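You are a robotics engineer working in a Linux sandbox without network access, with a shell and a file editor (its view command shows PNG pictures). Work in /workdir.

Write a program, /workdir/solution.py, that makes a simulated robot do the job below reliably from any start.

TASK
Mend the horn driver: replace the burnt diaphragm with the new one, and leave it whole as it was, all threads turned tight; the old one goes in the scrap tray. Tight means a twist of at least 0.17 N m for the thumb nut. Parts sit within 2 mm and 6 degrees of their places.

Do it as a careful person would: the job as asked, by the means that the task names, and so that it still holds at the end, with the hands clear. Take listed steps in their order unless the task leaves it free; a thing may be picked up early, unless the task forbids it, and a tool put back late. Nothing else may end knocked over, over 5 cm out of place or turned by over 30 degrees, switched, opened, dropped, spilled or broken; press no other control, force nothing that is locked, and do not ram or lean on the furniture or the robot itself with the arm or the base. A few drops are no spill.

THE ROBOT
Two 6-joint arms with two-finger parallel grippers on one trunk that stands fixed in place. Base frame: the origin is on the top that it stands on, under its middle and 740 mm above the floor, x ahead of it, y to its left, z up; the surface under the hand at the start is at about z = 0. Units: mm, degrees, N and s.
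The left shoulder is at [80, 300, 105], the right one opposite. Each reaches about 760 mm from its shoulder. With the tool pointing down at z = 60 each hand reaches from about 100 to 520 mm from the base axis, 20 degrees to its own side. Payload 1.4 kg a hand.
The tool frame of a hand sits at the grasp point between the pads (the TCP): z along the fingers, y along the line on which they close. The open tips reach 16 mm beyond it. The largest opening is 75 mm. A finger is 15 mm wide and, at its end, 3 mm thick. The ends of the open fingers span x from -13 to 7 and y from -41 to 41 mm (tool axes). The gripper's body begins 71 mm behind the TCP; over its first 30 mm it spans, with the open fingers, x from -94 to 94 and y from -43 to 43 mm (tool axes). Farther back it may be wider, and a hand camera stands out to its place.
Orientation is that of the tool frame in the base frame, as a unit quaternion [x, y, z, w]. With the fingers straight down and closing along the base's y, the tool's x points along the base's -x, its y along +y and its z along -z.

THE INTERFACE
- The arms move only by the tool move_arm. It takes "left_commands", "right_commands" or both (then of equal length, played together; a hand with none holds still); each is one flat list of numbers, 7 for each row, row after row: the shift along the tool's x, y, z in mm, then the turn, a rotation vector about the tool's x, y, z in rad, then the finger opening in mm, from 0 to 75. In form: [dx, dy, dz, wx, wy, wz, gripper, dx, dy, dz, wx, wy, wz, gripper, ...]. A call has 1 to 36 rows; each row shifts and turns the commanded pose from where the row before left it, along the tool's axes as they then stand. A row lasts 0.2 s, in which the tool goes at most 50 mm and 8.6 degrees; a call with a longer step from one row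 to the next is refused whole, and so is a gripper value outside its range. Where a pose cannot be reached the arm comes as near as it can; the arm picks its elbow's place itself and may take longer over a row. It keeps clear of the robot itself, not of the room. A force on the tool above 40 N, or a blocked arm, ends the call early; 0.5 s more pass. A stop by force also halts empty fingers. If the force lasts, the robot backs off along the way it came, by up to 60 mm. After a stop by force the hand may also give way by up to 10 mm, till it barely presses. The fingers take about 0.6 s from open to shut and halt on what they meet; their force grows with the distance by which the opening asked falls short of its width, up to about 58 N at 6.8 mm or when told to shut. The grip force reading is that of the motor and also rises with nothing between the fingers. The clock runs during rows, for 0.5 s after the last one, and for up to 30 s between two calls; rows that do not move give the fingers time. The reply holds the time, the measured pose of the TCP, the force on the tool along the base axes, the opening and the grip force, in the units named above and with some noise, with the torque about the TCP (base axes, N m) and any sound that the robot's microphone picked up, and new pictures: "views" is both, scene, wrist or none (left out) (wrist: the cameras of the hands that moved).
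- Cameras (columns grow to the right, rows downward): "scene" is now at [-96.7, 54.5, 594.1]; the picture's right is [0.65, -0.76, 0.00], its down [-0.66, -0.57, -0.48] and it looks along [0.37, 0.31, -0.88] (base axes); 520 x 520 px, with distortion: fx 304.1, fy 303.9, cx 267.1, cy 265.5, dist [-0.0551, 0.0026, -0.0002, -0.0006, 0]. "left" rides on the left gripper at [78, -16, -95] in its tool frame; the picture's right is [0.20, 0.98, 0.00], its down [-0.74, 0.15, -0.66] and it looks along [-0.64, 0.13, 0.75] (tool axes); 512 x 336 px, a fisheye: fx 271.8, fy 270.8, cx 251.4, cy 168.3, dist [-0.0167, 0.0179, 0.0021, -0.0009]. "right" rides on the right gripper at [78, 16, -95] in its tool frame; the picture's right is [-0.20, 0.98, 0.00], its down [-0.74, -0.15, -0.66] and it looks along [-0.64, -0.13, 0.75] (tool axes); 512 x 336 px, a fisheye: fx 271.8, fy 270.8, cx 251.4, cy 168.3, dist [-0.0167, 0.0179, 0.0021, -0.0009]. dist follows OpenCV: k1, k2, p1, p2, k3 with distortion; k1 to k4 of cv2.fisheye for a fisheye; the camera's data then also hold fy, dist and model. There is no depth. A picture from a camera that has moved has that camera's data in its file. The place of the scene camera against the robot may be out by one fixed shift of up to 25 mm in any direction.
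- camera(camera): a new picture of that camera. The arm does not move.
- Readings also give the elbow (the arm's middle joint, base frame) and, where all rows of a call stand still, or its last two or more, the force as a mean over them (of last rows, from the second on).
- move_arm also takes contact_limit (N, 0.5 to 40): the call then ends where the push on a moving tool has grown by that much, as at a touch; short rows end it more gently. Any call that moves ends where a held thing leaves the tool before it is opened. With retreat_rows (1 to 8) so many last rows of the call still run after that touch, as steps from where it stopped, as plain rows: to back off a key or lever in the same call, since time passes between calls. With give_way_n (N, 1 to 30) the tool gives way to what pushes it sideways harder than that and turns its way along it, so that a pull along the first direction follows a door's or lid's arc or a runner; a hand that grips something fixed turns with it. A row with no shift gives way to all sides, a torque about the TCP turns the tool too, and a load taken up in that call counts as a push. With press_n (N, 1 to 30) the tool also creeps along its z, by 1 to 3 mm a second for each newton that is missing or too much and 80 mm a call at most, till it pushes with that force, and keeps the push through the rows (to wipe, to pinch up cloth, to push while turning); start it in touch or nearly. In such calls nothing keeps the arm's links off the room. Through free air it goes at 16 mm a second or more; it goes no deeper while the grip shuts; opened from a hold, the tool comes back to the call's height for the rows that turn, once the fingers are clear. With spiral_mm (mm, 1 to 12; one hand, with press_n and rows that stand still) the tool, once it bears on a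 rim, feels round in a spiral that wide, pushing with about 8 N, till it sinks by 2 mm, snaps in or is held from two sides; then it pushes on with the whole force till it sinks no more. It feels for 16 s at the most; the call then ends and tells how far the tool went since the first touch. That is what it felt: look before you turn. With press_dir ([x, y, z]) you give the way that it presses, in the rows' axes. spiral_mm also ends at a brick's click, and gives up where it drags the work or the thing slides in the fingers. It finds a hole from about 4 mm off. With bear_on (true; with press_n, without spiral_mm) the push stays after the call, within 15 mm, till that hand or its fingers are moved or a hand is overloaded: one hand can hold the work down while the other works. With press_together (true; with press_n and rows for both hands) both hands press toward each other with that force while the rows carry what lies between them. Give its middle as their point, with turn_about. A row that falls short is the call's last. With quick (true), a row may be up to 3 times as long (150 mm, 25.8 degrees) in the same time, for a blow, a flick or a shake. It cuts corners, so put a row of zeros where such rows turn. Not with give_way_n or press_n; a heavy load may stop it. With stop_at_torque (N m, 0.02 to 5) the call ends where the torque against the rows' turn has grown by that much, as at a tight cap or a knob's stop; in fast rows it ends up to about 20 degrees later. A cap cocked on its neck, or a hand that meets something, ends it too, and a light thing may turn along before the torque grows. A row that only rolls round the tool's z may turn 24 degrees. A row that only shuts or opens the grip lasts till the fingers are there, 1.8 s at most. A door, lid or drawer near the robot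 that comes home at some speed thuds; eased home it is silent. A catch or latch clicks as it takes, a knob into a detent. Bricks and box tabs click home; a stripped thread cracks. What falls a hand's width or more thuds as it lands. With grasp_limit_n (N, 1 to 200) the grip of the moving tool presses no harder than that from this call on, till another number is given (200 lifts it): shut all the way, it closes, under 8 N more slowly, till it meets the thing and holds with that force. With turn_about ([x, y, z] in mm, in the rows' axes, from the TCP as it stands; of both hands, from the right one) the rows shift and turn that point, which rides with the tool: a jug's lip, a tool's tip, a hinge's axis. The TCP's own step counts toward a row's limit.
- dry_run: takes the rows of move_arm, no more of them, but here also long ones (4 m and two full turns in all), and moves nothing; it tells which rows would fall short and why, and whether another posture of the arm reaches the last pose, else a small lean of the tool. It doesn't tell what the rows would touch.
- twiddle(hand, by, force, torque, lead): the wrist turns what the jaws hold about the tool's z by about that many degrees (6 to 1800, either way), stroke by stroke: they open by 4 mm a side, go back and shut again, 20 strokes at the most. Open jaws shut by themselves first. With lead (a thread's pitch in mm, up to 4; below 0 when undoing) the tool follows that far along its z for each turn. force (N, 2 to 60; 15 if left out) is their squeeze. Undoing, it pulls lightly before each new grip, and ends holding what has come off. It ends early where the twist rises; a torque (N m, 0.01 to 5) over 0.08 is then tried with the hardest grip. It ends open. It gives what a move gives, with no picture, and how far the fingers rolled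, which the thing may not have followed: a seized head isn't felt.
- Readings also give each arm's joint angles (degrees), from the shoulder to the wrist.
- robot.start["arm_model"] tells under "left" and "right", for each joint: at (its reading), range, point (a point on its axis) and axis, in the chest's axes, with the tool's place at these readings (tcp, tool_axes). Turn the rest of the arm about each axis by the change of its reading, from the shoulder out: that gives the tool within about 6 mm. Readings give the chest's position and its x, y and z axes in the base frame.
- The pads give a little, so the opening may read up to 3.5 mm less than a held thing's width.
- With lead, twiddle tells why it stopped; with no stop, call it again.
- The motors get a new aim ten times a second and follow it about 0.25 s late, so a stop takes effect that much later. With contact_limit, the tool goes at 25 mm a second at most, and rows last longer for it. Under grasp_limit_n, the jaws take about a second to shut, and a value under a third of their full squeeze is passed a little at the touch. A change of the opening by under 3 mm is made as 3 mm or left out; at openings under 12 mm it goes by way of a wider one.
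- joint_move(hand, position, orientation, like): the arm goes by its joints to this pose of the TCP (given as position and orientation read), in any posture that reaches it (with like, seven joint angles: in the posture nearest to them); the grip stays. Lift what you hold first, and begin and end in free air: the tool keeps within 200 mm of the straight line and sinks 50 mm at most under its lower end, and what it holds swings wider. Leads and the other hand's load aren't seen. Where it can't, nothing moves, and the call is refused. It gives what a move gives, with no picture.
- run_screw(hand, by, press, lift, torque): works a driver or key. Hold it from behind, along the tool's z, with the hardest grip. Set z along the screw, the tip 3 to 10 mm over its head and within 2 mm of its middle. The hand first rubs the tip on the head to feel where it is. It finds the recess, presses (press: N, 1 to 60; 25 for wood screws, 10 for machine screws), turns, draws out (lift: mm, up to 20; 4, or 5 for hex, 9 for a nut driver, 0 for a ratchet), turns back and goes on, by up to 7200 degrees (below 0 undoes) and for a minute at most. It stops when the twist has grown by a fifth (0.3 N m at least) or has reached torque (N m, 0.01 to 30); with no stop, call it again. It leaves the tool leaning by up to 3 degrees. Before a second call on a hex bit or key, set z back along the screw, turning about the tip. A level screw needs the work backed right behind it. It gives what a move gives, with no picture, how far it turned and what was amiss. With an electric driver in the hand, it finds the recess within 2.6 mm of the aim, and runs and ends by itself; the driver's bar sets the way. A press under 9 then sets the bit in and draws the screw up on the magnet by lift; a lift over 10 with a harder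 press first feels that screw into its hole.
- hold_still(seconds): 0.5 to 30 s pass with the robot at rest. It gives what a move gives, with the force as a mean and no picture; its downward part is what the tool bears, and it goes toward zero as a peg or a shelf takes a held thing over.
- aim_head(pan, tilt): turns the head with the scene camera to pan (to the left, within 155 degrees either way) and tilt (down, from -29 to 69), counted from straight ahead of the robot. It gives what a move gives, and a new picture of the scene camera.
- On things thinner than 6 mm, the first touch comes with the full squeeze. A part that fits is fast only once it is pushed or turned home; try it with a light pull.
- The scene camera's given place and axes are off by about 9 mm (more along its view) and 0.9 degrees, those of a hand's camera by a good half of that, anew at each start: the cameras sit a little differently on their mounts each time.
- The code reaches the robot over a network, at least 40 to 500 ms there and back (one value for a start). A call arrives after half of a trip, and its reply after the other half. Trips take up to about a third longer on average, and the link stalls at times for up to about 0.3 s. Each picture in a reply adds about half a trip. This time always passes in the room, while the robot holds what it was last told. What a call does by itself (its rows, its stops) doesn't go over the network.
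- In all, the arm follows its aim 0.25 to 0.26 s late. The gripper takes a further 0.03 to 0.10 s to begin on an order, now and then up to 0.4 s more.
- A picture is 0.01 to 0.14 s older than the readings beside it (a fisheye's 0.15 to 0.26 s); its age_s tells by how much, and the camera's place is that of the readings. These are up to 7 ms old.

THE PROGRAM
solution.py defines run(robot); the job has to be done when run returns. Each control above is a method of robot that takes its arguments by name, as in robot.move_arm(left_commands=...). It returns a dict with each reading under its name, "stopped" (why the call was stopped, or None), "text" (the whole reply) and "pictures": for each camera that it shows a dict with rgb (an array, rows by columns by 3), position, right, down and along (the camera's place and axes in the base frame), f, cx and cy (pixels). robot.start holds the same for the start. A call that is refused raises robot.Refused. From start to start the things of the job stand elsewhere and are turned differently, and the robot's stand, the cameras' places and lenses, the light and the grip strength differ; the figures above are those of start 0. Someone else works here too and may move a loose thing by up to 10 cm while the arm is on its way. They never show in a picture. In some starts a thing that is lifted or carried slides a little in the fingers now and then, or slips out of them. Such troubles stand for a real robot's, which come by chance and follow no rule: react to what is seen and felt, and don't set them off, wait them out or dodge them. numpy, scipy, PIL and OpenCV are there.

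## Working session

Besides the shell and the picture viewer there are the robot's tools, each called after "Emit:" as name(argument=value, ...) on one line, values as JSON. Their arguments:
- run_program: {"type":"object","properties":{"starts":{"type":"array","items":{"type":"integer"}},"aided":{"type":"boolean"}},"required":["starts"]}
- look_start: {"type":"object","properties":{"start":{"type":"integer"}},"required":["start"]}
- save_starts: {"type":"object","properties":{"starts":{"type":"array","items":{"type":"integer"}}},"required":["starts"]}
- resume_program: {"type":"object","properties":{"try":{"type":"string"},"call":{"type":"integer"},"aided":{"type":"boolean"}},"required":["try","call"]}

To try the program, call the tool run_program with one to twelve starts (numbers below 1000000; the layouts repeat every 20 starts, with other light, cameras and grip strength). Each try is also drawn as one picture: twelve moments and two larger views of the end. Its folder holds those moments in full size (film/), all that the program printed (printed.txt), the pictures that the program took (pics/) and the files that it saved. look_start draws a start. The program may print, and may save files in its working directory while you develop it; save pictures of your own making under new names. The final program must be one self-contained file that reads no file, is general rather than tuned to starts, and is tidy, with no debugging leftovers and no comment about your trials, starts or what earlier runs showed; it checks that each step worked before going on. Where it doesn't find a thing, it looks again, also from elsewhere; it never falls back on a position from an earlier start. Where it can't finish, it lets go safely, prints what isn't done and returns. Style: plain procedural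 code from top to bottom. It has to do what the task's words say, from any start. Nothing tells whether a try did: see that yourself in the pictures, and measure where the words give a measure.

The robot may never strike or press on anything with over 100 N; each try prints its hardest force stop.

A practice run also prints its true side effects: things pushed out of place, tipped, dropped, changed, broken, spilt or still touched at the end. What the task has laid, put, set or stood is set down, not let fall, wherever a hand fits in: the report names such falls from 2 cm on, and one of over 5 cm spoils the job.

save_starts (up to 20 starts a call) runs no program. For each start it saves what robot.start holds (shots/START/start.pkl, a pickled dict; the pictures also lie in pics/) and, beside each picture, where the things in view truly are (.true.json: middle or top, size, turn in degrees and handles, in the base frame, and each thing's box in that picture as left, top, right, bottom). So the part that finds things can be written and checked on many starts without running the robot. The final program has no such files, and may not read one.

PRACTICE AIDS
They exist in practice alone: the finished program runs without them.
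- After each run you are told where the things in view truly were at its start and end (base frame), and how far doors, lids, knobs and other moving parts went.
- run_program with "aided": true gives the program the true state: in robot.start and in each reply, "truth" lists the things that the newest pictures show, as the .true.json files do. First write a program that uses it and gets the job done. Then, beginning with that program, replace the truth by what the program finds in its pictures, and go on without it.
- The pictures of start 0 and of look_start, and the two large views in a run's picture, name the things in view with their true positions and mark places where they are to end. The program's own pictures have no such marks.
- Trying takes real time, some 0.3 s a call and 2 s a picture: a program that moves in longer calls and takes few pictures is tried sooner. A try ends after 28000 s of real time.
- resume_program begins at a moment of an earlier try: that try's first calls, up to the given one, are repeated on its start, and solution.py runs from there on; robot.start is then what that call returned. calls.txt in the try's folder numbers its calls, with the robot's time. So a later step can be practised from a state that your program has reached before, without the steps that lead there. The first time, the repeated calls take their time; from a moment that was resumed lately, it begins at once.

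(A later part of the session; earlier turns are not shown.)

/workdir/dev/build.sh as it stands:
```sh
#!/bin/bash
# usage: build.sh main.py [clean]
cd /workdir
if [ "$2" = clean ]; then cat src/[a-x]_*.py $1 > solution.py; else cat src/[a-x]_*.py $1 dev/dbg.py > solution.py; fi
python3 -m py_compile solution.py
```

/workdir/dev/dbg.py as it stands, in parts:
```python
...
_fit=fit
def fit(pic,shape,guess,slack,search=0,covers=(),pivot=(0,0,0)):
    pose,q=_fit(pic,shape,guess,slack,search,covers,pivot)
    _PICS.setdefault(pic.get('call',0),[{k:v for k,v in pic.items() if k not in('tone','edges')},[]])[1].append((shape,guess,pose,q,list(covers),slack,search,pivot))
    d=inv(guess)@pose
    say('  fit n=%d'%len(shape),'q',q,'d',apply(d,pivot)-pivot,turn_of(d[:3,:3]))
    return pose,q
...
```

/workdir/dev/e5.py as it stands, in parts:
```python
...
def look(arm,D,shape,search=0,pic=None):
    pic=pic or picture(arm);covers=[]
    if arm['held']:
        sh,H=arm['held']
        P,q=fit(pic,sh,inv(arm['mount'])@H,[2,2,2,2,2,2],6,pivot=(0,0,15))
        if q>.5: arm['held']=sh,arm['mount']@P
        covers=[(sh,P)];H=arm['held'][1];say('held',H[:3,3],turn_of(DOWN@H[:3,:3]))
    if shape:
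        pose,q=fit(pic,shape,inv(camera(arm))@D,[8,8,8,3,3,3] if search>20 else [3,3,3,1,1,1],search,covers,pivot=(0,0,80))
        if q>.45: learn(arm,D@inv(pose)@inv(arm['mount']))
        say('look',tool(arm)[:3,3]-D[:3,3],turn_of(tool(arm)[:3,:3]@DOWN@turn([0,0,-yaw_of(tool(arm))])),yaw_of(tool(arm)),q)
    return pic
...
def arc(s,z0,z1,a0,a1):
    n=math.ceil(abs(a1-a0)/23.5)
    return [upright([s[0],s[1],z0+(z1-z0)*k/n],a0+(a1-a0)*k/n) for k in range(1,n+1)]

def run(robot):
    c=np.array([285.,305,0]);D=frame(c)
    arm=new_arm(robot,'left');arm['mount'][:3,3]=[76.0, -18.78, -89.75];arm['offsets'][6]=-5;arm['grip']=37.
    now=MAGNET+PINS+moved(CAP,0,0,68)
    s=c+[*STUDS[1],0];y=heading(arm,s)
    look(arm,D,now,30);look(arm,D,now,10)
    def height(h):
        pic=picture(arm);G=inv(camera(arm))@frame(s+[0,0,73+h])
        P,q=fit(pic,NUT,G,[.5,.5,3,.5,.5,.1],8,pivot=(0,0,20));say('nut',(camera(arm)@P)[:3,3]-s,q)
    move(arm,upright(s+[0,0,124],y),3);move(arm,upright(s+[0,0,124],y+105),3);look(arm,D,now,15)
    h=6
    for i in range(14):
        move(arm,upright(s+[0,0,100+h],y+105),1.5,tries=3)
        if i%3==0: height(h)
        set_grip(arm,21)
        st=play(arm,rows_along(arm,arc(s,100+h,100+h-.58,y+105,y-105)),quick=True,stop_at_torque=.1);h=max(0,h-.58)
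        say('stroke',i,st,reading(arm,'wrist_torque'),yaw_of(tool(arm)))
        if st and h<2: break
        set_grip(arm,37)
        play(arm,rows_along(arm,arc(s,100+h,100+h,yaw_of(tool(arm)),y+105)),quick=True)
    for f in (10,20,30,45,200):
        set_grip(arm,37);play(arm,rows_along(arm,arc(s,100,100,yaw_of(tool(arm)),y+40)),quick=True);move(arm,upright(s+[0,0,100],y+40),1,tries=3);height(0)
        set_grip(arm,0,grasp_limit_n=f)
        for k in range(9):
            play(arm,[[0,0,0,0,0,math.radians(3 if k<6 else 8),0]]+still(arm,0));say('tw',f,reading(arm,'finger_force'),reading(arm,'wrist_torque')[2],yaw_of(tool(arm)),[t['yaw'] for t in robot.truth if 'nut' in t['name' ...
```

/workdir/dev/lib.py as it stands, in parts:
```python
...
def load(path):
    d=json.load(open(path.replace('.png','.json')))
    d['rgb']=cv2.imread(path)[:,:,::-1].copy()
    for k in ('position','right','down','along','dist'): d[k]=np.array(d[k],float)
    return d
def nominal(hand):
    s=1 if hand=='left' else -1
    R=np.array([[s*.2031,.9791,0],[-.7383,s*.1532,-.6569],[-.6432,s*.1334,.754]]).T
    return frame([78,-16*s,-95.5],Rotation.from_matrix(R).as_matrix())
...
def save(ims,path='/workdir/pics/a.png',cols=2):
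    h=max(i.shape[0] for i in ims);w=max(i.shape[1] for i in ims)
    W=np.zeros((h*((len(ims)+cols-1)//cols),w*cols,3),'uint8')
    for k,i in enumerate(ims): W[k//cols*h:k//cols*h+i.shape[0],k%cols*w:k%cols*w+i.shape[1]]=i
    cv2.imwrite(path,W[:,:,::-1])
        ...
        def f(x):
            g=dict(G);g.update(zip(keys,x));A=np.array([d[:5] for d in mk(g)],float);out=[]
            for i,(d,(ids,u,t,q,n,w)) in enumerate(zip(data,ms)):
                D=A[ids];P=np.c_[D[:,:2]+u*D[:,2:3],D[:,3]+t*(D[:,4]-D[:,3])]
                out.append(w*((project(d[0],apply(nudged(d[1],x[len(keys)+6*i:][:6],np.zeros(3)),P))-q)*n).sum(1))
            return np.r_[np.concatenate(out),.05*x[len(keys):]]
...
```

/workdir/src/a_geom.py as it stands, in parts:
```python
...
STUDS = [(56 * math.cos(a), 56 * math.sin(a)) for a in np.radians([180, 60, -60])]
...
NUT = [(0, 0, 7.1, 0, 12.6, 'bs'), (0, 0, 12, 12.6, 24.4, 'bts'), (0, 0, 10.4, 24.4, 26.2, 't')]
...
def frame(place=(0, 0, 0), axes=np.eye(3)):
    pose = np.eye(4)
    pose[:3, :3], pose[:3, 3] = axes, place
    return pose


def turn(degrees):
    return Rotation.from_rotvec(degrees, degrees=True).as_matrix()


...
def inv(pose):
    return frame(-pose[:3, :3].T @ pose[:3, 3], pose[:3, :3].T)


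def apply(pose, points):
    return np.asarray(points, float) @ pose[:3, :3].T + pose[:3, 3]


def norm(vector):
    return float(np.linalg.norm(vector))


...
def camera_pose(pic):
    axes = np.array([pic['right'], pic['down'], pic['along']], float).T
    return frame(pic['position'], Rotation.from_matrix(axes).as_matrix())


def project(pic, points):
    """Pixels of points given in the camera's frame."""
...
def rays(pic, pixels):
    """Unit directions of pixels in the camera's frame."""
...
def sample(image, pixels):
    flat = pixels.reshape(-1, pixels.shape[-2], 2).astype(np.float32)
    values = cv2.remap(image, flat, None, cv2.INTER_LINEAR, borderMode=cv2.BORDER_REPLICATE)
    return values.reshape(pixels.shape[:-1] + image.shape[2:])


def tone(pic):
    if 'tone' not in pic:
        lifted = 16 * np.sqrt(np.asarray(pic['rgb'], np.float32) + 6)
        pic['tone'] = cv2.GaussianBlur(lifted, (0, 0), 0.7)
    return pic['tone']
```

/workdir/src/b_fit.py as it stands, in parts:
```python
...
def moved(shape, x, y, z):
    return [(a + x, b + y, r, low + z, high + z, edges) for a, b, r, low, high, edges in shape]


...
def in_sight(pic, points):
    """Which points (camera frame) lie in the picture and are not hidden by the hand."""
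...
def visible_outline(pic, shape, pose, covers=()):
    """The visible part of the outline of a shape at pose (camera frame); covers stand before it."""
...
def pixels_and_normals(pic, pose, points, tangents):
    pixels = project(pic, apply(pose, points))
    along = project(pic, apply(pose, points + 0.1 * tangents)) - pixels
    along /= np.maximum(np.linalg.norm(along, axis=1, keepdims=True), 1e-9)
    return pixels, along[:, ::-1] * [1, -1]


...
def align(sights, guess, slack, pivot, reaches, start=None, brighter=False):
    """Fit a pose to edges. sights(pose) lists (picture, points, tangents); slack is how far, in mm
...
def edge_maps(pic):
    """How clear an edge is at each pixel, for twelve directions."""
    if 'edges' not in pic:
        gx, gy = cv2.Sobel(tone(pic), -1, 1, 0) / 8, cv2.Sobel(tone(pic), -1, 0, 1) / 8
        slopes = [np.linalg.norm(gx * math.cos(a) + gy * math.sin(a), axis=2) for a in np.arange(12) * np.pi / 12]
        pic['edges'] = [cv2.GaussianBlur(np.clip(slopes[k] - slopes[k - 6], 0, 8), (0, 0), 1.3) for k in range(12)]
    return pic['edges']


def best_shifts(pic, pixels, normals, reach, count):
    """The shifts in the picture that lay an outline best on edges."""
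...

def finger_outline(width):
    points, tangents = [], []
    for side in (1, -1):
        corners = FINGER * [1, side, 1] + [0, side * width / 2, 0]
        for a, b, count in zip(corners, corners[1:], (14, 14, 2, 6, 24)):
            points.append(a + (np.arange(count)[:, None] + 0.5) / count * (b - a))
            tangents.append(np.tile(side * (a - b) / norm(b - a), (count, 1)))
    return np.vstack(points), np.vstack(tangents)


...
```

View /workdir/pics/a.png

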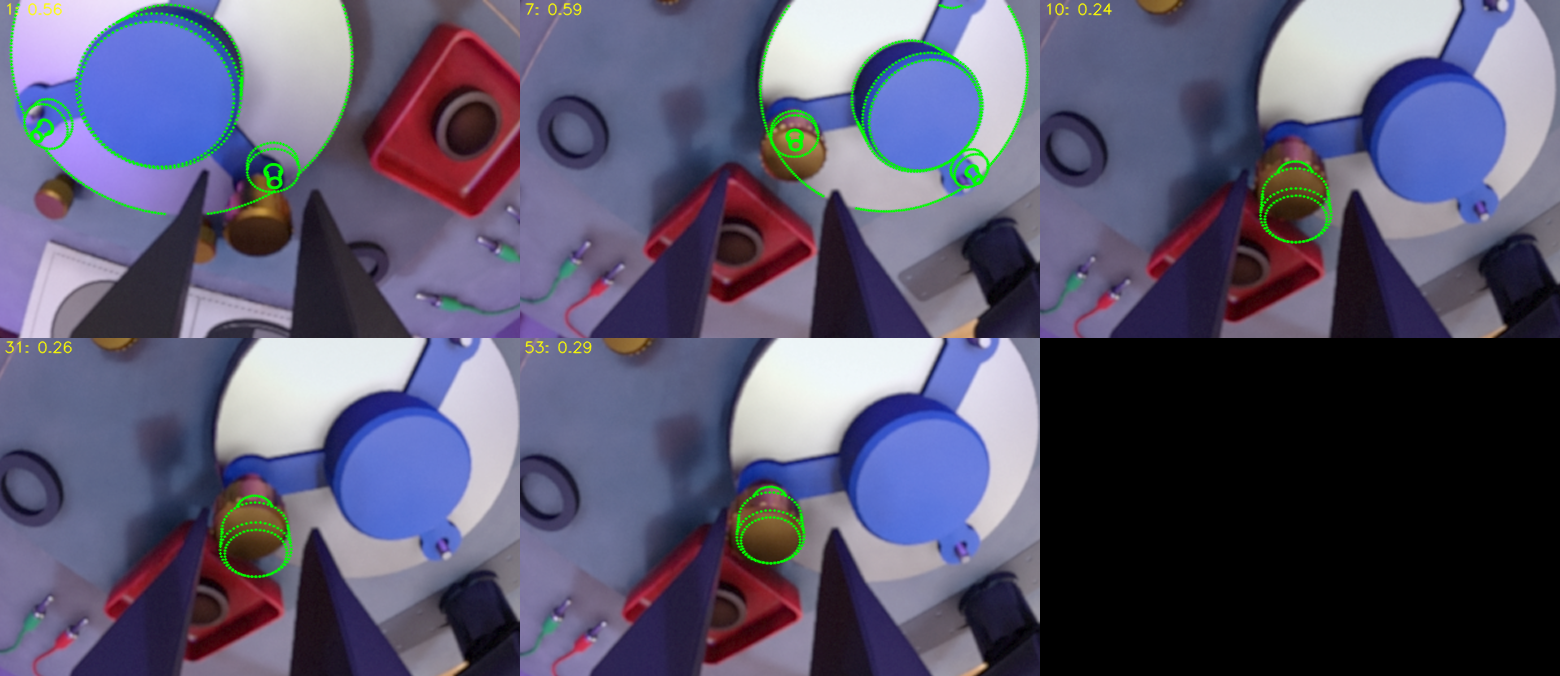

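```bash
cd /workdir; sed 's/j \[.*\]//' runs/011_start4/log.txt | cut -c1-170 | sed -n 49,112p | grep -v "move l 1 \|move l 2 \|fit n"; sed 's/j \[.*\]//' runs/011_start4/log.txt | cut -c1-190 | sed -n 100,116p
```

```text
[31] nut [0.1, -0.02, 76.6] 0.26
[33]   . move l 9 [-2.3, 5.0, -2.6] {'quick': True, 'stop_at_torque': 0.1} t 606.8 [315.3, 345.0, 103.3] F [5.2, -0.6, 0.9] M [-0.07, 0.27, 0.0] w 23.2 16.3   
[33]   truth ['thumb n 313,354,91 t0 y122', 'thumb n 398,253,29 t0 y-92']
[33] stroke 3 None [-0.07, 0.27, 0.0] -93.67
[35]   . move l 9 [9.1, -8.6, -0.3] {'quick': True} t 610.5 [298.9, 353.3, 105.8] F [1.9, 0.7, 0.6] M [-0.01, -0.05, -0.02] w 37.2 0.1   
[35]   truth ['thumb n 313,354,91 t0 y-114']
[40]   . move l 9 [-3.0, 4.7, -1.7] {'quick': True, 'stop_at_torque': 0.1} t 618.2 [315.3, 345.8, 103.2] F [4.1, -1.3, 1.8] M [-0.02, -0.07, 0.04] w 23.2 16.4   
[40]   truth ['thumb n 312,354,90 t0 y34']
[40] stroke 4 None [-0.02, -0.07, 0.04] -93.02
[42]   . move l 9 [9.0, -8.3, 0.5] {'quick': True} t 621.9 [298.2, 354.3, 104.7] F [2.2, 0.8, 1.1] M [-0.02, -0.02, -0.01] w 37.2 0.2   
[42]   truth ['thumb n 312,354,91 t0 y155']
[47]   . move l 9 [-3.3, 5.2, -1.0] {'quick': True, 'stop_at_torque': 0.1} t 629.6 [315.5, 346.3, 103.4] F [2.8, -2.1, -0.1] M [0.02, -0.09, 0.04] w 23.2 15.9   
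[47]   truth ['new dia 284,305,73 t0 y33', 'thumb n 312,354,90 t0 y-57']
[47] stroke 5 None [0.02, -0.09, 0.04] -93.03
[49]   . move l 9 [6.3, -8.5, 1.9] {'quick': True} t 633.5 [299.0, 352.2, 103.3] F [2.5, 1.0, 1.2] M [-0.02, -0.02, 0.01] w 37.1 0.0   
[49]   truth ['thumb n 312,354,90 t0 y19']
[53] nut [0.21, -0.3, 66.16] 0.29
[55]   . move l 9 [-3.2, 5.1, -3.2] {'quick': True, 'stop_at_torque': 0.1} t 641.7 [315.4, 345.9, 101.3] F [2.9, -1.1, -1.0] M [-0.01, -0.07, 0.05] w 23.4 16.3   
[55]   truth ['burnt d 251,458,31 t0 y-90', 'thumb n 312,354,90 t0 y170']
[55] stroke 6 None [-0.01, -0.07, 0.05] -93.35
[57]   . move l 9 [6.7, -8.0, 0.1] {'quick': True} t 645.3 [298.3, 353.7, 105.1] F [2.3, 0.7, 1.0] M [-0.05, -0.01, -0.05] w 37.2 0.0   
[57]   truth ['thumb n 312,354,90 t0 y-104']
[62]   . move l 9 [-4.3, 4.9, -2.1] {'quick': True, 'stop_at_torque': 0.1} t 653.0 [315.1, 346.6, 101.6] F [4.9, -0.8, 0.8] M [-0.12, 0.3, 0.03] w 23.2 16.4   
[62]   truth ['thumb n 312,354,89 t0 y46']
[62] stroke 7 None [-0.12, 0.3, 0.03] -93.19
[64]   . move l 9 [7.5, -8.1, 0.1] {'quick': True} t 656.9 [255.9, 332.4, 104.7] F [0.1, 2.4, 4.7] M [-0.71, 0.58, -1.58] w 37.1 0.0   
[64]   truth ['driver  297,306,80 t0 y-12', 'new dia 299,319,73 t0 y111', 'thumb n 257,357,89 t0 y159']
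[65]   . move l 3 [0.7, -49.6, -2.9]  t 658.2 [266.8, 332.9, 104.0] F [-4.7, -6.3, 6.9] M [-0.15, 0.45, -0.92] w 36.3 0.1   
[65]   truth ['driver  312,313,80 t0 y0', 'new dia 311,327,73 t0 y123', 'thumb n 263,355,89 t0 y171']
[67]   truth ['burnt d 252,458,31 t0 y-90', 'driver  313,321,80 t0 y-8', 'new dia 314,336,73 t0 y116', 'thumb n 270,370,90 t0 y-126']
[68]   truth ['driver  314,322,80 t1 y-8', 'new dia 315,336,73 t0 y116', 'thumb n 270,370,90 t0 y-123', 'thumb n 398,352,29 t0 y-56', 'thumb n 399,253,29 t0 y-92']
[68] Traceback (most recent call last):
  File "solution.py", line 575, in run
    try: _run(_Rob(robot))
[63]   . move l 2 [0.0, 0.0, 0.0]  t 654.2 [309.0, 347.7, 101.4] F [1.5, -0.4, 0.5] M [-0.02, -0.03, 0.0] w 37.4 0.7   
[64]   . move l 9 [7.5, -8.1, 0.1] {'quick': True} t 656.9 [255.9, 332.4, 104.7] F [0.1, 2.4, 4.7] M [-0.71, 0.58, -1.58] w 37.1 0.0   
[64]   truth ['driver  297,306,80 t0 y-12', 'new dia 299,319,73 t0 y111', 'thumb n 257,357,89 t0 y159']
[65]   . move l 3 [0.7, -49.6, -2.9]  t 658.2 [266.8, 332.9, 104.0] F [-4.7, -6.3, 6.9] M [-0.15, 0.45, -0.92] w 36.3 0.1   
[65]   truth ['driver  312,313,80 t0 y0', 'new dia 311,327,73 t0 y123', 'thumb n 263,355,89 t0 y171']
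[66]   . move l 2 [2.4, -39.4, -2.6]  t 659.2 [267.5, 334.8, 103.7] F [-12.6, -12.0, 6.5] M [-0.04, 0.18, -0.28] w 35.6 0.1   
[67]   . move l 2 [3.6, -37.9, -2.4]  t 660.2 [300.1, 358.4, 101.9] F [-13.1, -9.9, 7.0] M [0.01, 0.46, 0.11] w 38.9 7.8   
[67]   truth ['burnt d 252,458,31 t0 y-90', 'driver  313,321,80 t0 y-8', 'new dia 314,336,73 t0 y116', 'thumb n 270,370,90 t0 y-126']
[68]   . move l 2 [0.0, 0.0, 0.0]  t 666.1 [298.0, 357.1, 102.1] F [-15.0, -10.5, 10.0] M [0.16, 0.49, 0.28] w 30.9 15.4   
[68]   truth ['driver  314,322,80 t1 y-8', 'new dia 315,336,73 t0 y116', 'thumb n 270,370,90 t0 y-123', 'thumb n 398,352,29 t0 y-56', 'thumb n 399,253,29 t0 y-92']
[68] Traceback (most recent call last):
  File "solution.py", line 575, in run
    try: _run(_Rob(robot))
         ~~~~^^^^^^^^^^^^^
  File "solution.py", line 528, in run
    st=play(arm,rows_along(arm,arc(s,100+h,100+h-.58,y+105,y-105)),quick=True,stop_at_torque=.1);h=max(0,h-.58)
  File "solution.py", line 426, in play
```

```bash
cd /workdir
python3 - <<'E'
s=open('src/b_fit.py').read()
old=s[s.index('def fit(pic'):s.index('def finger_outline')]
new='''def on_edges(pic, shape, pose, covers):
    """How well a shape's outline lies on the picture's edges."""
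    pixels, normals = pixels_and_normals(pic, pose, *visible_outline(pic, shape, pose, covers))
    kinds = np.round(np.arctan2(normals[:, 1], normals[:, 0]) * 12 / np.pi).astype(int) % 12
    u, v = np.round(pixels).astype(int).T
    return edge_maps(pic)[kinds, v, u].sum() / (len(u) + 20)


def fit(pic, shape, guess, slack, search=0, covers=(), pivot=(0, 0, 0), spin=0):
    """Pose (camera frame) of a shape near guess and how well it fits, 0 to 1. It is sought within
    search pixels, and within spin degrees about its own axis."""
    def sights(pose):
        return [(pic, *visible_outline(pic, shape, pose, covers))]

    _, points, tangents = sights(guess)[0]
    if len(points) < 20:
        return guess, 0.0
    starts, reaches = [guess], (7, 5, 4, 3, 3, 2, 2, 2)
    if search:
        pixels, normals = pixels_and_normals(pic, guess, points, tangents)
        middle = apply(guess, points).mean(0)
        for shift in best_shifts(pic, pixels, normals, search, 3):
            way = rays(pic, project(pic, middle) + shift)
            starts.append(frame(way * norm(middle) - middle) @ guess)
    fits = [align(sights, guess, slack, pivot, reaches, start) for start in starts]
    pose, share = max(fits, key=lambda result: result[1])
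    if spin:
        turns = [frame(axes=turn([0, 0, angle])) for angle in np.arange(-spin, spin + 1, 2.0)]
        best = max(turns, key=lambda by: on_edges(pic, shape, pose @ by, covers))
        fits.append(align(sights, guess @ best, slack, pivot, reaches, pose @ best))
    return max(fits, key=lambda result: result[1])


'''
s=s.replace(old,new)
s=s.replace("pic['edges'] = [cv2.GaussianBlur(np.clip(slopes[k] - slopes[k - 6], 0, 8), (0, 0), 1.3) for k in range(12)]","pic['edges'] = np.array([cv2.GaussianBlur(np.clip(slopes[k] - slopes[k - 6], 0, 8), (0, 0), 1.3)\n                                 for k in range(12)])")
open('src/b_fit.py','w').write(s)
s=open('dev/dbg.py').read()
s=s.replace("covers=(),pivot=(0,0,0)):","covers=(),pivot=(0,0,0),spin=0):").replace("covers,pivot)\n    _PICS","covers,pivot,spin)\n    _PICS")
open('dev/dbg.py','w').write(s)
s=open('dev/e5.py').read()
s=s.replace("search,covers,pivot=(0,0,80))","search,covers,pivot=(0,0,80),spin=16 if search>20 else 0)")
s=s.replace("arm['offsets'][6]=-5","arm['offsets'][6]=-8").replace("look(arm,D,now,30);look(arm,D,now,10)","now=now+moved(NUT,*STUDS[1],79);look(arm,D,now,30);look(arm,D,now,30)")
s=s.replace("100+h","105+h").replace("arc(s,100,100","arc(s,105,105").replace("[0,0,100]","[0,0,105]")
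s=s.replace("y+105)),quick=True)","y+105)),quick=True,stop_at_torque=.25)")
open('dev/e5.py','w').write(s)
E
dev/build.sh dev/e5.py
```

```text
(no output)
```

Emit:
resume_program(try="010_start4", call=367, aided=true)

```text
start 4: the program ran to its end; ended at 752 s after 147 calls; force stops 0; side effects: hd nut2 is still touched; picture: runs/012_start4/film.png
truly, at the start (base frame, mm): new diaphragm middle [287.0, 85.0, 27.0], turned -7.0 degrees; driver back cap middle [271.0, 305.0, 80.0], turned -90.0 degrees; thumb nut middle [229.0, 305.0, 86.0], turned -90.0 degrees; thumb nut middle [313.0, 257.0, 86.0], turned -90.0 degrees; thumb nut middle [313.0, 353.0, 86.0], turned -90.0 degrees; scrap tray inside top [255.0, 460.0, 20.0], turned -90.0 degrees; yellow patch lead middle [370.0, -300.0, 3.0]; horn driver magnet middle [285.0, 305.0, 49.0], turned -90.0 degrees; yellow patch plug middle [413.0, -194.0, 7.0], turned 0.0 degrees; driver board middle [315.0, 210.0, 12.0], turned -90.0 degrees; yellow patch plug middle [327.0, -194.0, 7.0], turned 0.0 degrees; blue patch plug middle [288.0, -194.0, 7.0], turned 0.0 degrees; blue patch lead middle [245.0, -300.0, 3.0]; driver leaflet middle [579.0, 446.0, 133.0], turned -90.0 degrees; scrap tray middle [255.0, 460.0, 29.0], turned -90.0 degrees; blue patch plug middle [202.0, -194.0, 7.0], turned 0.0 degrees
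truly, at the end (base frame, mm): driver back cap middle [270.0, 304.0, 80.0], turned -90.0 degrees; thumb nut middle [399.0, 253.0, 29.0], turned -92.0 degrees; thumb nut middle [398.0, 352.0, 29.0], turned -56.0 degrees; thumb nut middle [313.0, 353.0, 86.0], turned -86.0 degrees; burnt diaphragm middle [252.0, 458.0, 31.0], turned -90.0 degrees; scrap tray inside top [255.0, 460.0, 20.0], turned -90.0 degrees; horn driver magnet middle [285.0, 305.0, 49.0], turned -90.0 degrees; yellow patch lead middle [370.0, -300.0, 3.0]; scrap tray middle [255.0, 460.0, 29.0], turned -90.0 degrees; yellow patch plug middle [413.0, -194.0, 7.0], turned 0.0 degrees; yellow patch plug middle [327.0, -194.0, 7.0], turned 0.0 degrees; driver board middle [315.0, 210.0, 12.0], turned -90.0 degrees; blue patch plug middle [288.0, -194.0, 7.0], turned 0.0 degrees; blue patch lead middle [245.0, -300.0, 3.0]; blue patch plug middle [202.0, -194.0, 7.0], turned 0.0 degrees; driver leaflet middle [579.0, 446.0, 133.0], turned -90.0 degrees
```

```bash
cd /workdir; grep -v "  \. \|  fit\|truth" runs/012_start4/log.txt | cut -c1-200; grep -i "sound\|crack\|heard" runs/012_start4/log.txt | cut -c1-300
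```

```text
[1] look [22.93, 45.41, 103.09] [0.52, -0.38, -0.0] 11.65 0.73
[2] look [22.83, 45.44, 103.03] [0.5, -0.39, -0.0] 11.7 0.72
[6] look [29.21, 51.45, 125.27] [0.04, -0.2, -0.0] 117.02 0.74
[9] nut [0.19, -0.21, 77.43] 0.61
[11] stroke 0 None [-0.09, 0.02, 0.07] -92.37
[16] stroke 1 None [0.02, -0.03, 0.07] -92.6
[23] stroke 2 None [-0.06, -0.14, 0.06] -92.12
[27] nut [-0.04, -0.17, 77.07] 0.74
[29] stroke 3 None [-0.05, -0.1, 0.06] -91.8
[36] stroke 4 None [-0.01, 0.07, 0.04] -92.12
[41] stroke 5 None [-0.02, 0.05, 0.04] -92.12
[47] nut [0.25, -0.21, 74.42] 0.72
[49] stroke 6 None [-0.06, 0.1, 0.05] -92.44
[54] stroke 7 None [-0.05, 0.03, 0.02] -92.37
[61] stroke 8 None [-0.01, -0.15, 0.01] -91.87
[65] nut [0.13, -0.14, 72.91] 0.79
[67] stroke 9 None [-0.03, -0.18, 0.09] -91.96
[74] stroke 10 stopped in row 8 (left hand): the torque grew by the amount asked; the commanded pose is now the measured one [-0.13, 0.05, -0.11] -16.25
[78] nut [-1.46, 0.82, 73.68] 0.77
[80] tw 10 11.5 0.12 50.81 [-65.0]
[81] tw 10 11.8 0.17 48.34 [-67.0]
[82] tw 10 10.8 0.13 45.66 [-68.0]
[83] tw 10 11.3 0.15 42.5 [-69.0]
[84] tw 10 11.4 0.14 39.24 [-69.0]
[85] tw 10 11.4 0.13 36.27 [-69.0]
[86] tw 10 12.8 0.16 28.48 [-69.0]
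[87] tw 10 12.0 0.12 20.7 [-71.0]
[88] tw 10 12.2 0.11 12.18 [-71.0]
[92] nut [-1.57, 0.91, 73.55] 0.79
[94] tw 20 16.6 0.1 50.34 [-71.0]
[95] tw 20 17.1 0.11 47.87 [-71.0]
[96] tw 20 16.6 0.16 45.19 [-71.0]
[97] tw 20 16.2 0.19 42.03 [-71.0]
[98] tw 20 16.3 0.18 39.38 [-72.0]
[99] tw 20 16.3 0.16 36.16 [-72.0]
[100] tw 20 17.9 0.16 28.01 [-72.0]
[101] tw 20 16.7 0.17 20.0 [-73.0]
[102] tw 20 17.4 0.18 12.07 [-73.0]
[106] nut [-1.66, 0.88, 73.51] 0.66
[108] tw 30 31.8 0.18 50.85 [-73.0]
[109] tw 30 31.5 0.15 48.59 [-74.0]
[110] tw 30 31.7 0.24 45.8 [-74.0]
[111] tw 30 31.9 0.25 42.87 [-75.0]
[112] tw 30 31.5 0.27 39.96 [-76.0]
[113] tw 30 31.7 0.27 37.35 [-77.0]
[114] tw 30 31.6 0.3 29.07 [-80.0]
[115] tw 30 31.8 0.23 20.82 [-80.0]
[116] tw 30 31.4 0.33 13.57 [-80.0]
[122] nut [-1.45, 0.82, 73.32] 0.76
[124] tw 45 41.7 0.17 51.58 [-81.0]
[125] tw 45 41.5 0.31 49.37 [-81.0]
[126] tw 45 41.4 0.3 46.38 [-81.0]
[127] tw 45 41.8 0.28 43.23 [-81.0]
[128] tw 45 41.8 0.27 39.76 [-81.0]
[129] tw 45 41.4 0.28 37.22 [-81.0]
[130] tw 45 41.6 0.43 29.77 [-82.0]
[131] tw 45 41.3 0.25 20.71 [-82.0]
[132] tw 45 41.6 0.37 13.46 [-82.0]
[137] nut [-1.33, 0.81, 73.1] 0.75
[139] tw 200 53.0 0.2 51.47 [-82.0]
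[140] tw 200 53.2 0.33 49.83 [-82.0]
[141] tw 200 53.4 0.39 46.89 [-83.0]
[142] tw 200 53.1 0.39 44.1 [-84.0]
[143] tw 200 53.6 0.37 40.94 [-85.0]
[144] tw 200 53.1 0.31 37.46 [-85.0]
[145] tw 200 52.2 0.45 29.9 [-85.0]
[146] tw 200 52.6 0.32 21.85 [-86.0]
[147] tw 200 52.6 0.36 13.32 [-86.0]
[147] real time 345.78
```

```bash
cd /workdir
cat > src/d_find.py <<'E'


# ---------------------------------------------------------------- finding things in a picture

def plan_view(pic, camera, middle, span, z, step):
    """The picture laid flat on the level z: its grid of places, their tones and which are in sight."""
    ticks = np.arange(-span, span + 0.1, step)
    grid = np.stack(np.broadcast_arrays(middle[0] + ticks, middle[1] + ticks[:, None], z), -1)
    points = apply(inv(camera), grid)
    seen = in_sight(pic, points.reshape(-1, 3)).reshape(grid.shape[:2])
    return grid, sample(tone(pic), project(pic, points)), seen


def peaks(merit, apart, count):
    merit, found = merit.copy(), []
    for _ in range(count):
        v, u = np.unravel_index(merit.argmax(), merit.shape)
        found.append(((v, u), float(merit[v, u])))
        cv2.circle(merit, (int(u), int(v)), int(apart), -9.0, -1)
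    return found


def ring_kernel(radius, width):
    ticks = np.arange(-math.ceil(radius + 2 * width), math.ceil(radius + 2 * width) + 1)
    offsets = ticks + 1j * ticks[:, None]
    weight = np.exp(-0.5 * ((np.abs(offsets) - radius) / width) ** 2)
    return weight / weight.sum() * np.exp(2j * np.angle(offsets))


def roundness(view, seen, radius):
    """How clearly a circle of this radius (in cells) stands round each cell, up to 1."""
    slope = cv2.Sobel(view, -1, 1, 0) / 8 + 1j * cv2.Sobel(view, -1, 0, 1) / 8
    field = (slope ** 2).sum(2) / ((np.abs(slope) ** 2).sum(2) + 25) * seen
    kernel = ring_kernel(radius, 0.6 + 0.02 * radius)
    return cv2.filter2D(field.real, -1, kernel.real) + cv2.filter2D(field.imag, -1, kernel.imag)
E
cat > dev/t7.py <<'E'
exec(open('/workdir/dev/lib.py').read())
import time
ims=[]
for s in range(20):
    p=load(f'/workdir/shots/{s}/pics/000_scene.png');C=camera_pose(p)
    T={t['name']:t for t in json.load(open(f'/workdir/shots/{s}/pics/000_scene.true.json'))['things']}
    out=[s];t0=time.time()
    for name,r,z,st in (('horn driver magnet',67.4,68,3),('new diaphragm',22.6,32,2)):
        g,v,seen=plan_view(p,C,[280,100],450,z,st);m=roundness(v,seen,r/st)
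        tr=np.array(T[name]['centre'][:2]) if name in T else np.array([9e3,0])
        out.append([(int(norm(g[k][:2]-tr)),round(q,2)) for k,q in peaks(m,r/st,3)])
    print(*out,round(time.time()-t0,2))
    if s in(0,1,5,9,13,17): ims.append((255*(np.clip((v/16)**2,0,255)/255)**.7).astype('uint8').transpose(1,0,2)[::-1,::-1][100:380].copy())
save(ims,cols=3)
E
python3 dev/t7.py
```

```text
0 [(5, 0.49), (432, 0.41), (251, 0.34)] [(6, 0.85), (114, 0.76), (279, 0.48)] 0.11
1 [(4, 0.53), (154, 0.47), (246, 0.42)] [(5, 0.92), (465, 0.73), (58, 0.71)] 0.09
2 [(10, 0.55), (143, 0.49), (253, 0.44)] [(12, 0.88), (486, 0.75), (61, 0.67)] 0.09
3 [(10, 0.57), (279, 0.5), (160, 0.49)] [(7, 0.9), (509, 0.75), (78, 0.7)] 0.08
4 [(451, 0.44), (17, 0.4), (236, 0.4)] [(19, 0.88), (73, 0.74), (365, 0.52)] 0.08
5 [(29, 0.42), (331, 0.31), (438, 0.31)] [(4, 0.89), (158, 0.73), (152, 0.47)] 0.09
6 [(17, 0.57), (130, 0.46), (244, 0.42)] [(23, 0.9), (470, 0.75), (52, 0.73)] 0.09
7 [(26, 0.4), (428, 0.37), (298, 0.29)] [(12, 0.88), (73, 0.74), (458, 0.54)] 0.08
8 [(20, 0.55), (153, 0.51), (445, 0.45)] [(19, 0.91), (87, 0.74), (538, 0.72)] 0.08
9 [(28, 0.46), (301, 0.38), (251, 0.38)] [(27, 0.91), (62, 0.76), (218, 0.46)] 0.08
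10 [(2, 0.45), (427, 0.4), (473, 0.34)] [(3, 0.87), (93, 0.76), (411, 0.56)] 0.08
11 [(156, 0.56), (246, 0.44), (29, 0.43)] [(23, 0.88), (484, 0.73), (89, 0.69)] 0.09
12 [(13, 0.46), (70, 0.34), (564, 0.33)] [(9, 0.93), (181, 0.77), (157, 0.49)] 0.09
13 [(16, 0.59), (138, 0.47), (237, 0.46)] [(15, 0.92), (470, 0.7), (41, 0.69)] 0.08
14 [(12, 0.54), (152, 0.45), (251, 0.39)] [(10, 0.89), (486, 0.74), (67, 0.72)] 0.08
15 [(23, 0.53), (155, 0.5), (308, 0.43)] [(22, 0.9), (451, 0.71), (40, 0.7)] 0.08
16 [(7, 0.45), (424, 0.38), (565, 0.36)] [(8, 0.92), (111, 0.78), (430, 0.53)] 0.08
17 [(23, 0.44), (567, 0.43), (647, 0.32)] [(12, 0.87), (96, 0.75), (264, 0.49)] 0.08
18 [(18, 0.52), (59, 0.32), (213, 0.31)] [(18, 0.92), (75, 0.77), (331, 0.45)] 0.09
19 [(11, 0.54), (725, 0.35), (507, 0.34)] [(12, 0.89), (160, 0.78), (438, 0.51)] 0.08
```

View /workdir/pics/a.png

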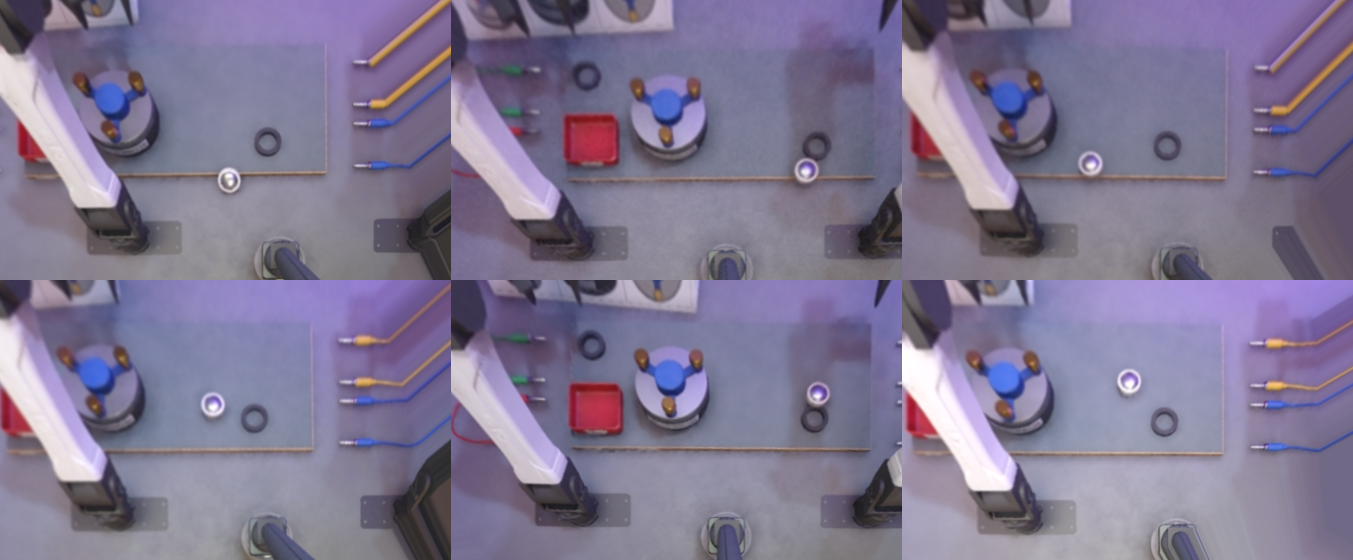

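```bash
cd /workdir; cat > dev/t8.py <<'E'
exec(open('/workdir/dev/lib.py').read())
import matplotlib;matplotlib.use('Agg');import matplotlib.pyplot as plt
E
python3 dev/t8.py 2>&1 | tail -1; cat > dev/t8.py <<'E'
exec(open('/workdir/dev/lib.py').read())
np.set_printoptions(precision=2,suppress=True)
S={}
def add(k,v): S.setdefault(k,[]).append(np.median(v.reshape(-1,3),0))
def disc(p,C,P,r0,r1):
    a=np.linspace(0,6.28,24)[:,None];r=np.linspace(r0,r1,4)
    pts=np.stack([P[0]+r*np.cos(a),P[1]+r*np.sin(a),P[2]+0*r*a],-1);return sample(tone(p),project(p,apply(inv(C),pts)))
for s in range(20):
    p=load(f'/workdir/shots/{s}/pics/000_scene.png');C=camera_pose(p)
    L=json.load(open(f'/workdir/shots/{s}/pics/000_scene.true.json'))['things'];T={t['name']:t for t in L}
    c=np.array(T['horn driver magnet']['centre']);c[2]=0
    t=tone(p)
    for th in L:
        if 'box' not in th: continue
        l,u,r,b=th['box'];x,y=(l+r)//2,(u+b)//2
        if th['name']=='thumb nut': add('nut',t[y-3:y+2,x-2:x+3])
        if th['name']=='scrap tray' and c[1]<200: add('tray',t[y-3:y+4,x-3:x+4])
    g,v,seen=plan_view(p,C,c,50,90,1.5);m=roundness(v,seen,26/1.5)+cv2.blur(v[...,2]-v[...,0],(25,25))/100;k=peaks(m,10,1)[0][0];h=g[k]
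    add('cap',disc(p,C,h,0,20));add('board',disc(p,C,h+[80,-200,-74],0,40));add('plate',disc(p,C,h-[0,0,22],50,60))
    n=np.array(T['new diaphragm']['centre']);g,v,seen=plan_view(p,C,n,60,32,1.5);h=g[peaks(roundness(v,seen,22.6/1.5),10,1)[0][0]]
    add('rim',disc(p,C,h,18.5,21));add('dome',disc(p,C,h,0,15));add('round',disc(p,C,h,27,32))
for k,v in S.items():
    v=np.array(v);l=np.log(v);f=np.c_[l[:,0]-l[:,1],l[:,2]-l[:,1],v.mean(1)]
    print(k.ljust(6),'r-g',np.percentile(f[:,0],[0,50,100]),'b-g',np.percentile(f[:,1],[0,50,100]),'lum',np.percentile(f[:,2],[0,50,100]))
E
python3 dev/t8.py
```

```text
ModuleNotFoundError: No module named 'matplotlib'
nut    r-g [0.18 0.31 0.39] b-g [-0.35 -0.2   0.04] lum [ 81.49 112.65 156.81]
cap    r-g [-0.3  -0.24 -0.2 ] b-g [0.45 0.48 0.53] lum [130.83 156.61 176.8 ]
board  r-g [-0.02  0.    0.02] b-g [0.13 0.16 0.19] lum [142.71 165.33 186.92]
plate  r-g [0.05 0.08 0.1 ] b-g [0.18 0.22 0.25] lum [135.25 168.89 204.28]
rim    r-g [0.02 0.05 0.09] b-g [0.04 0.09 0.16] lum [182.8  207.26 236.93]
dome   r-g [0.03 0.07 0.14] b-g [0.01 0.16 0.31] lum [185.15 210.22 231.11]
round  r-g [-0.03  0.01  0.08] b-g [0.07 0.14 0.2 ] lum [128.82 150.56 178.98]
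tray   r-g [0.88 0.96 0.99] b-g [0.26 0.29 0.31] lum [116.99 130.5  144.5 ]
```

```bash
cd /workdir; cat > dev/t8.py <<'E'
exec(open('/workdir/dev/lib.py').read())
ims=[]
def show(p,C,c,step):
    g,v,seen=plan_view(p,C,c,260,16,step)
    l=np.log(v);m=np.sqrt((cv2.Sobel(l,-1,1,0)**2+cv2.Sobel(l,-1,0,1)**2).sum(2))/8
    im=(255*(np.clip((v/16)**2,0,255)/255)**.7).astype('uint8')
    im[m>.035]=(255,255,0);im[m>.06]=(255,0,0);im[~seen]=0
    ims.append(cv2.resize(im.transpose(1,0,2)[::-1,::-1].copy(),(420,420),interpolation=0))
for s in (0,1,5,8,13,19):
    p=load(f'/workdir/shots/{s}/pics/000_scene.png');C=camera_pose(p)
    T={t['name']:t for t in json.load(open(f'/workdir/shots/{s}/pics/000_scene.true.json'))['things']}
    show(p,C,T['horn driver magnet']['centre'],3)
for n in (252,255):
    p=load(f'/workdir/runs/009_start4/pics/{n}_left.png');p['mount']=nominal('left');p['width']=75
    show(p,camera_pose(p),[285,105],3)
save(ims,cols=4)
E
python3 dev/t8.py
```

```text
(no output)
```

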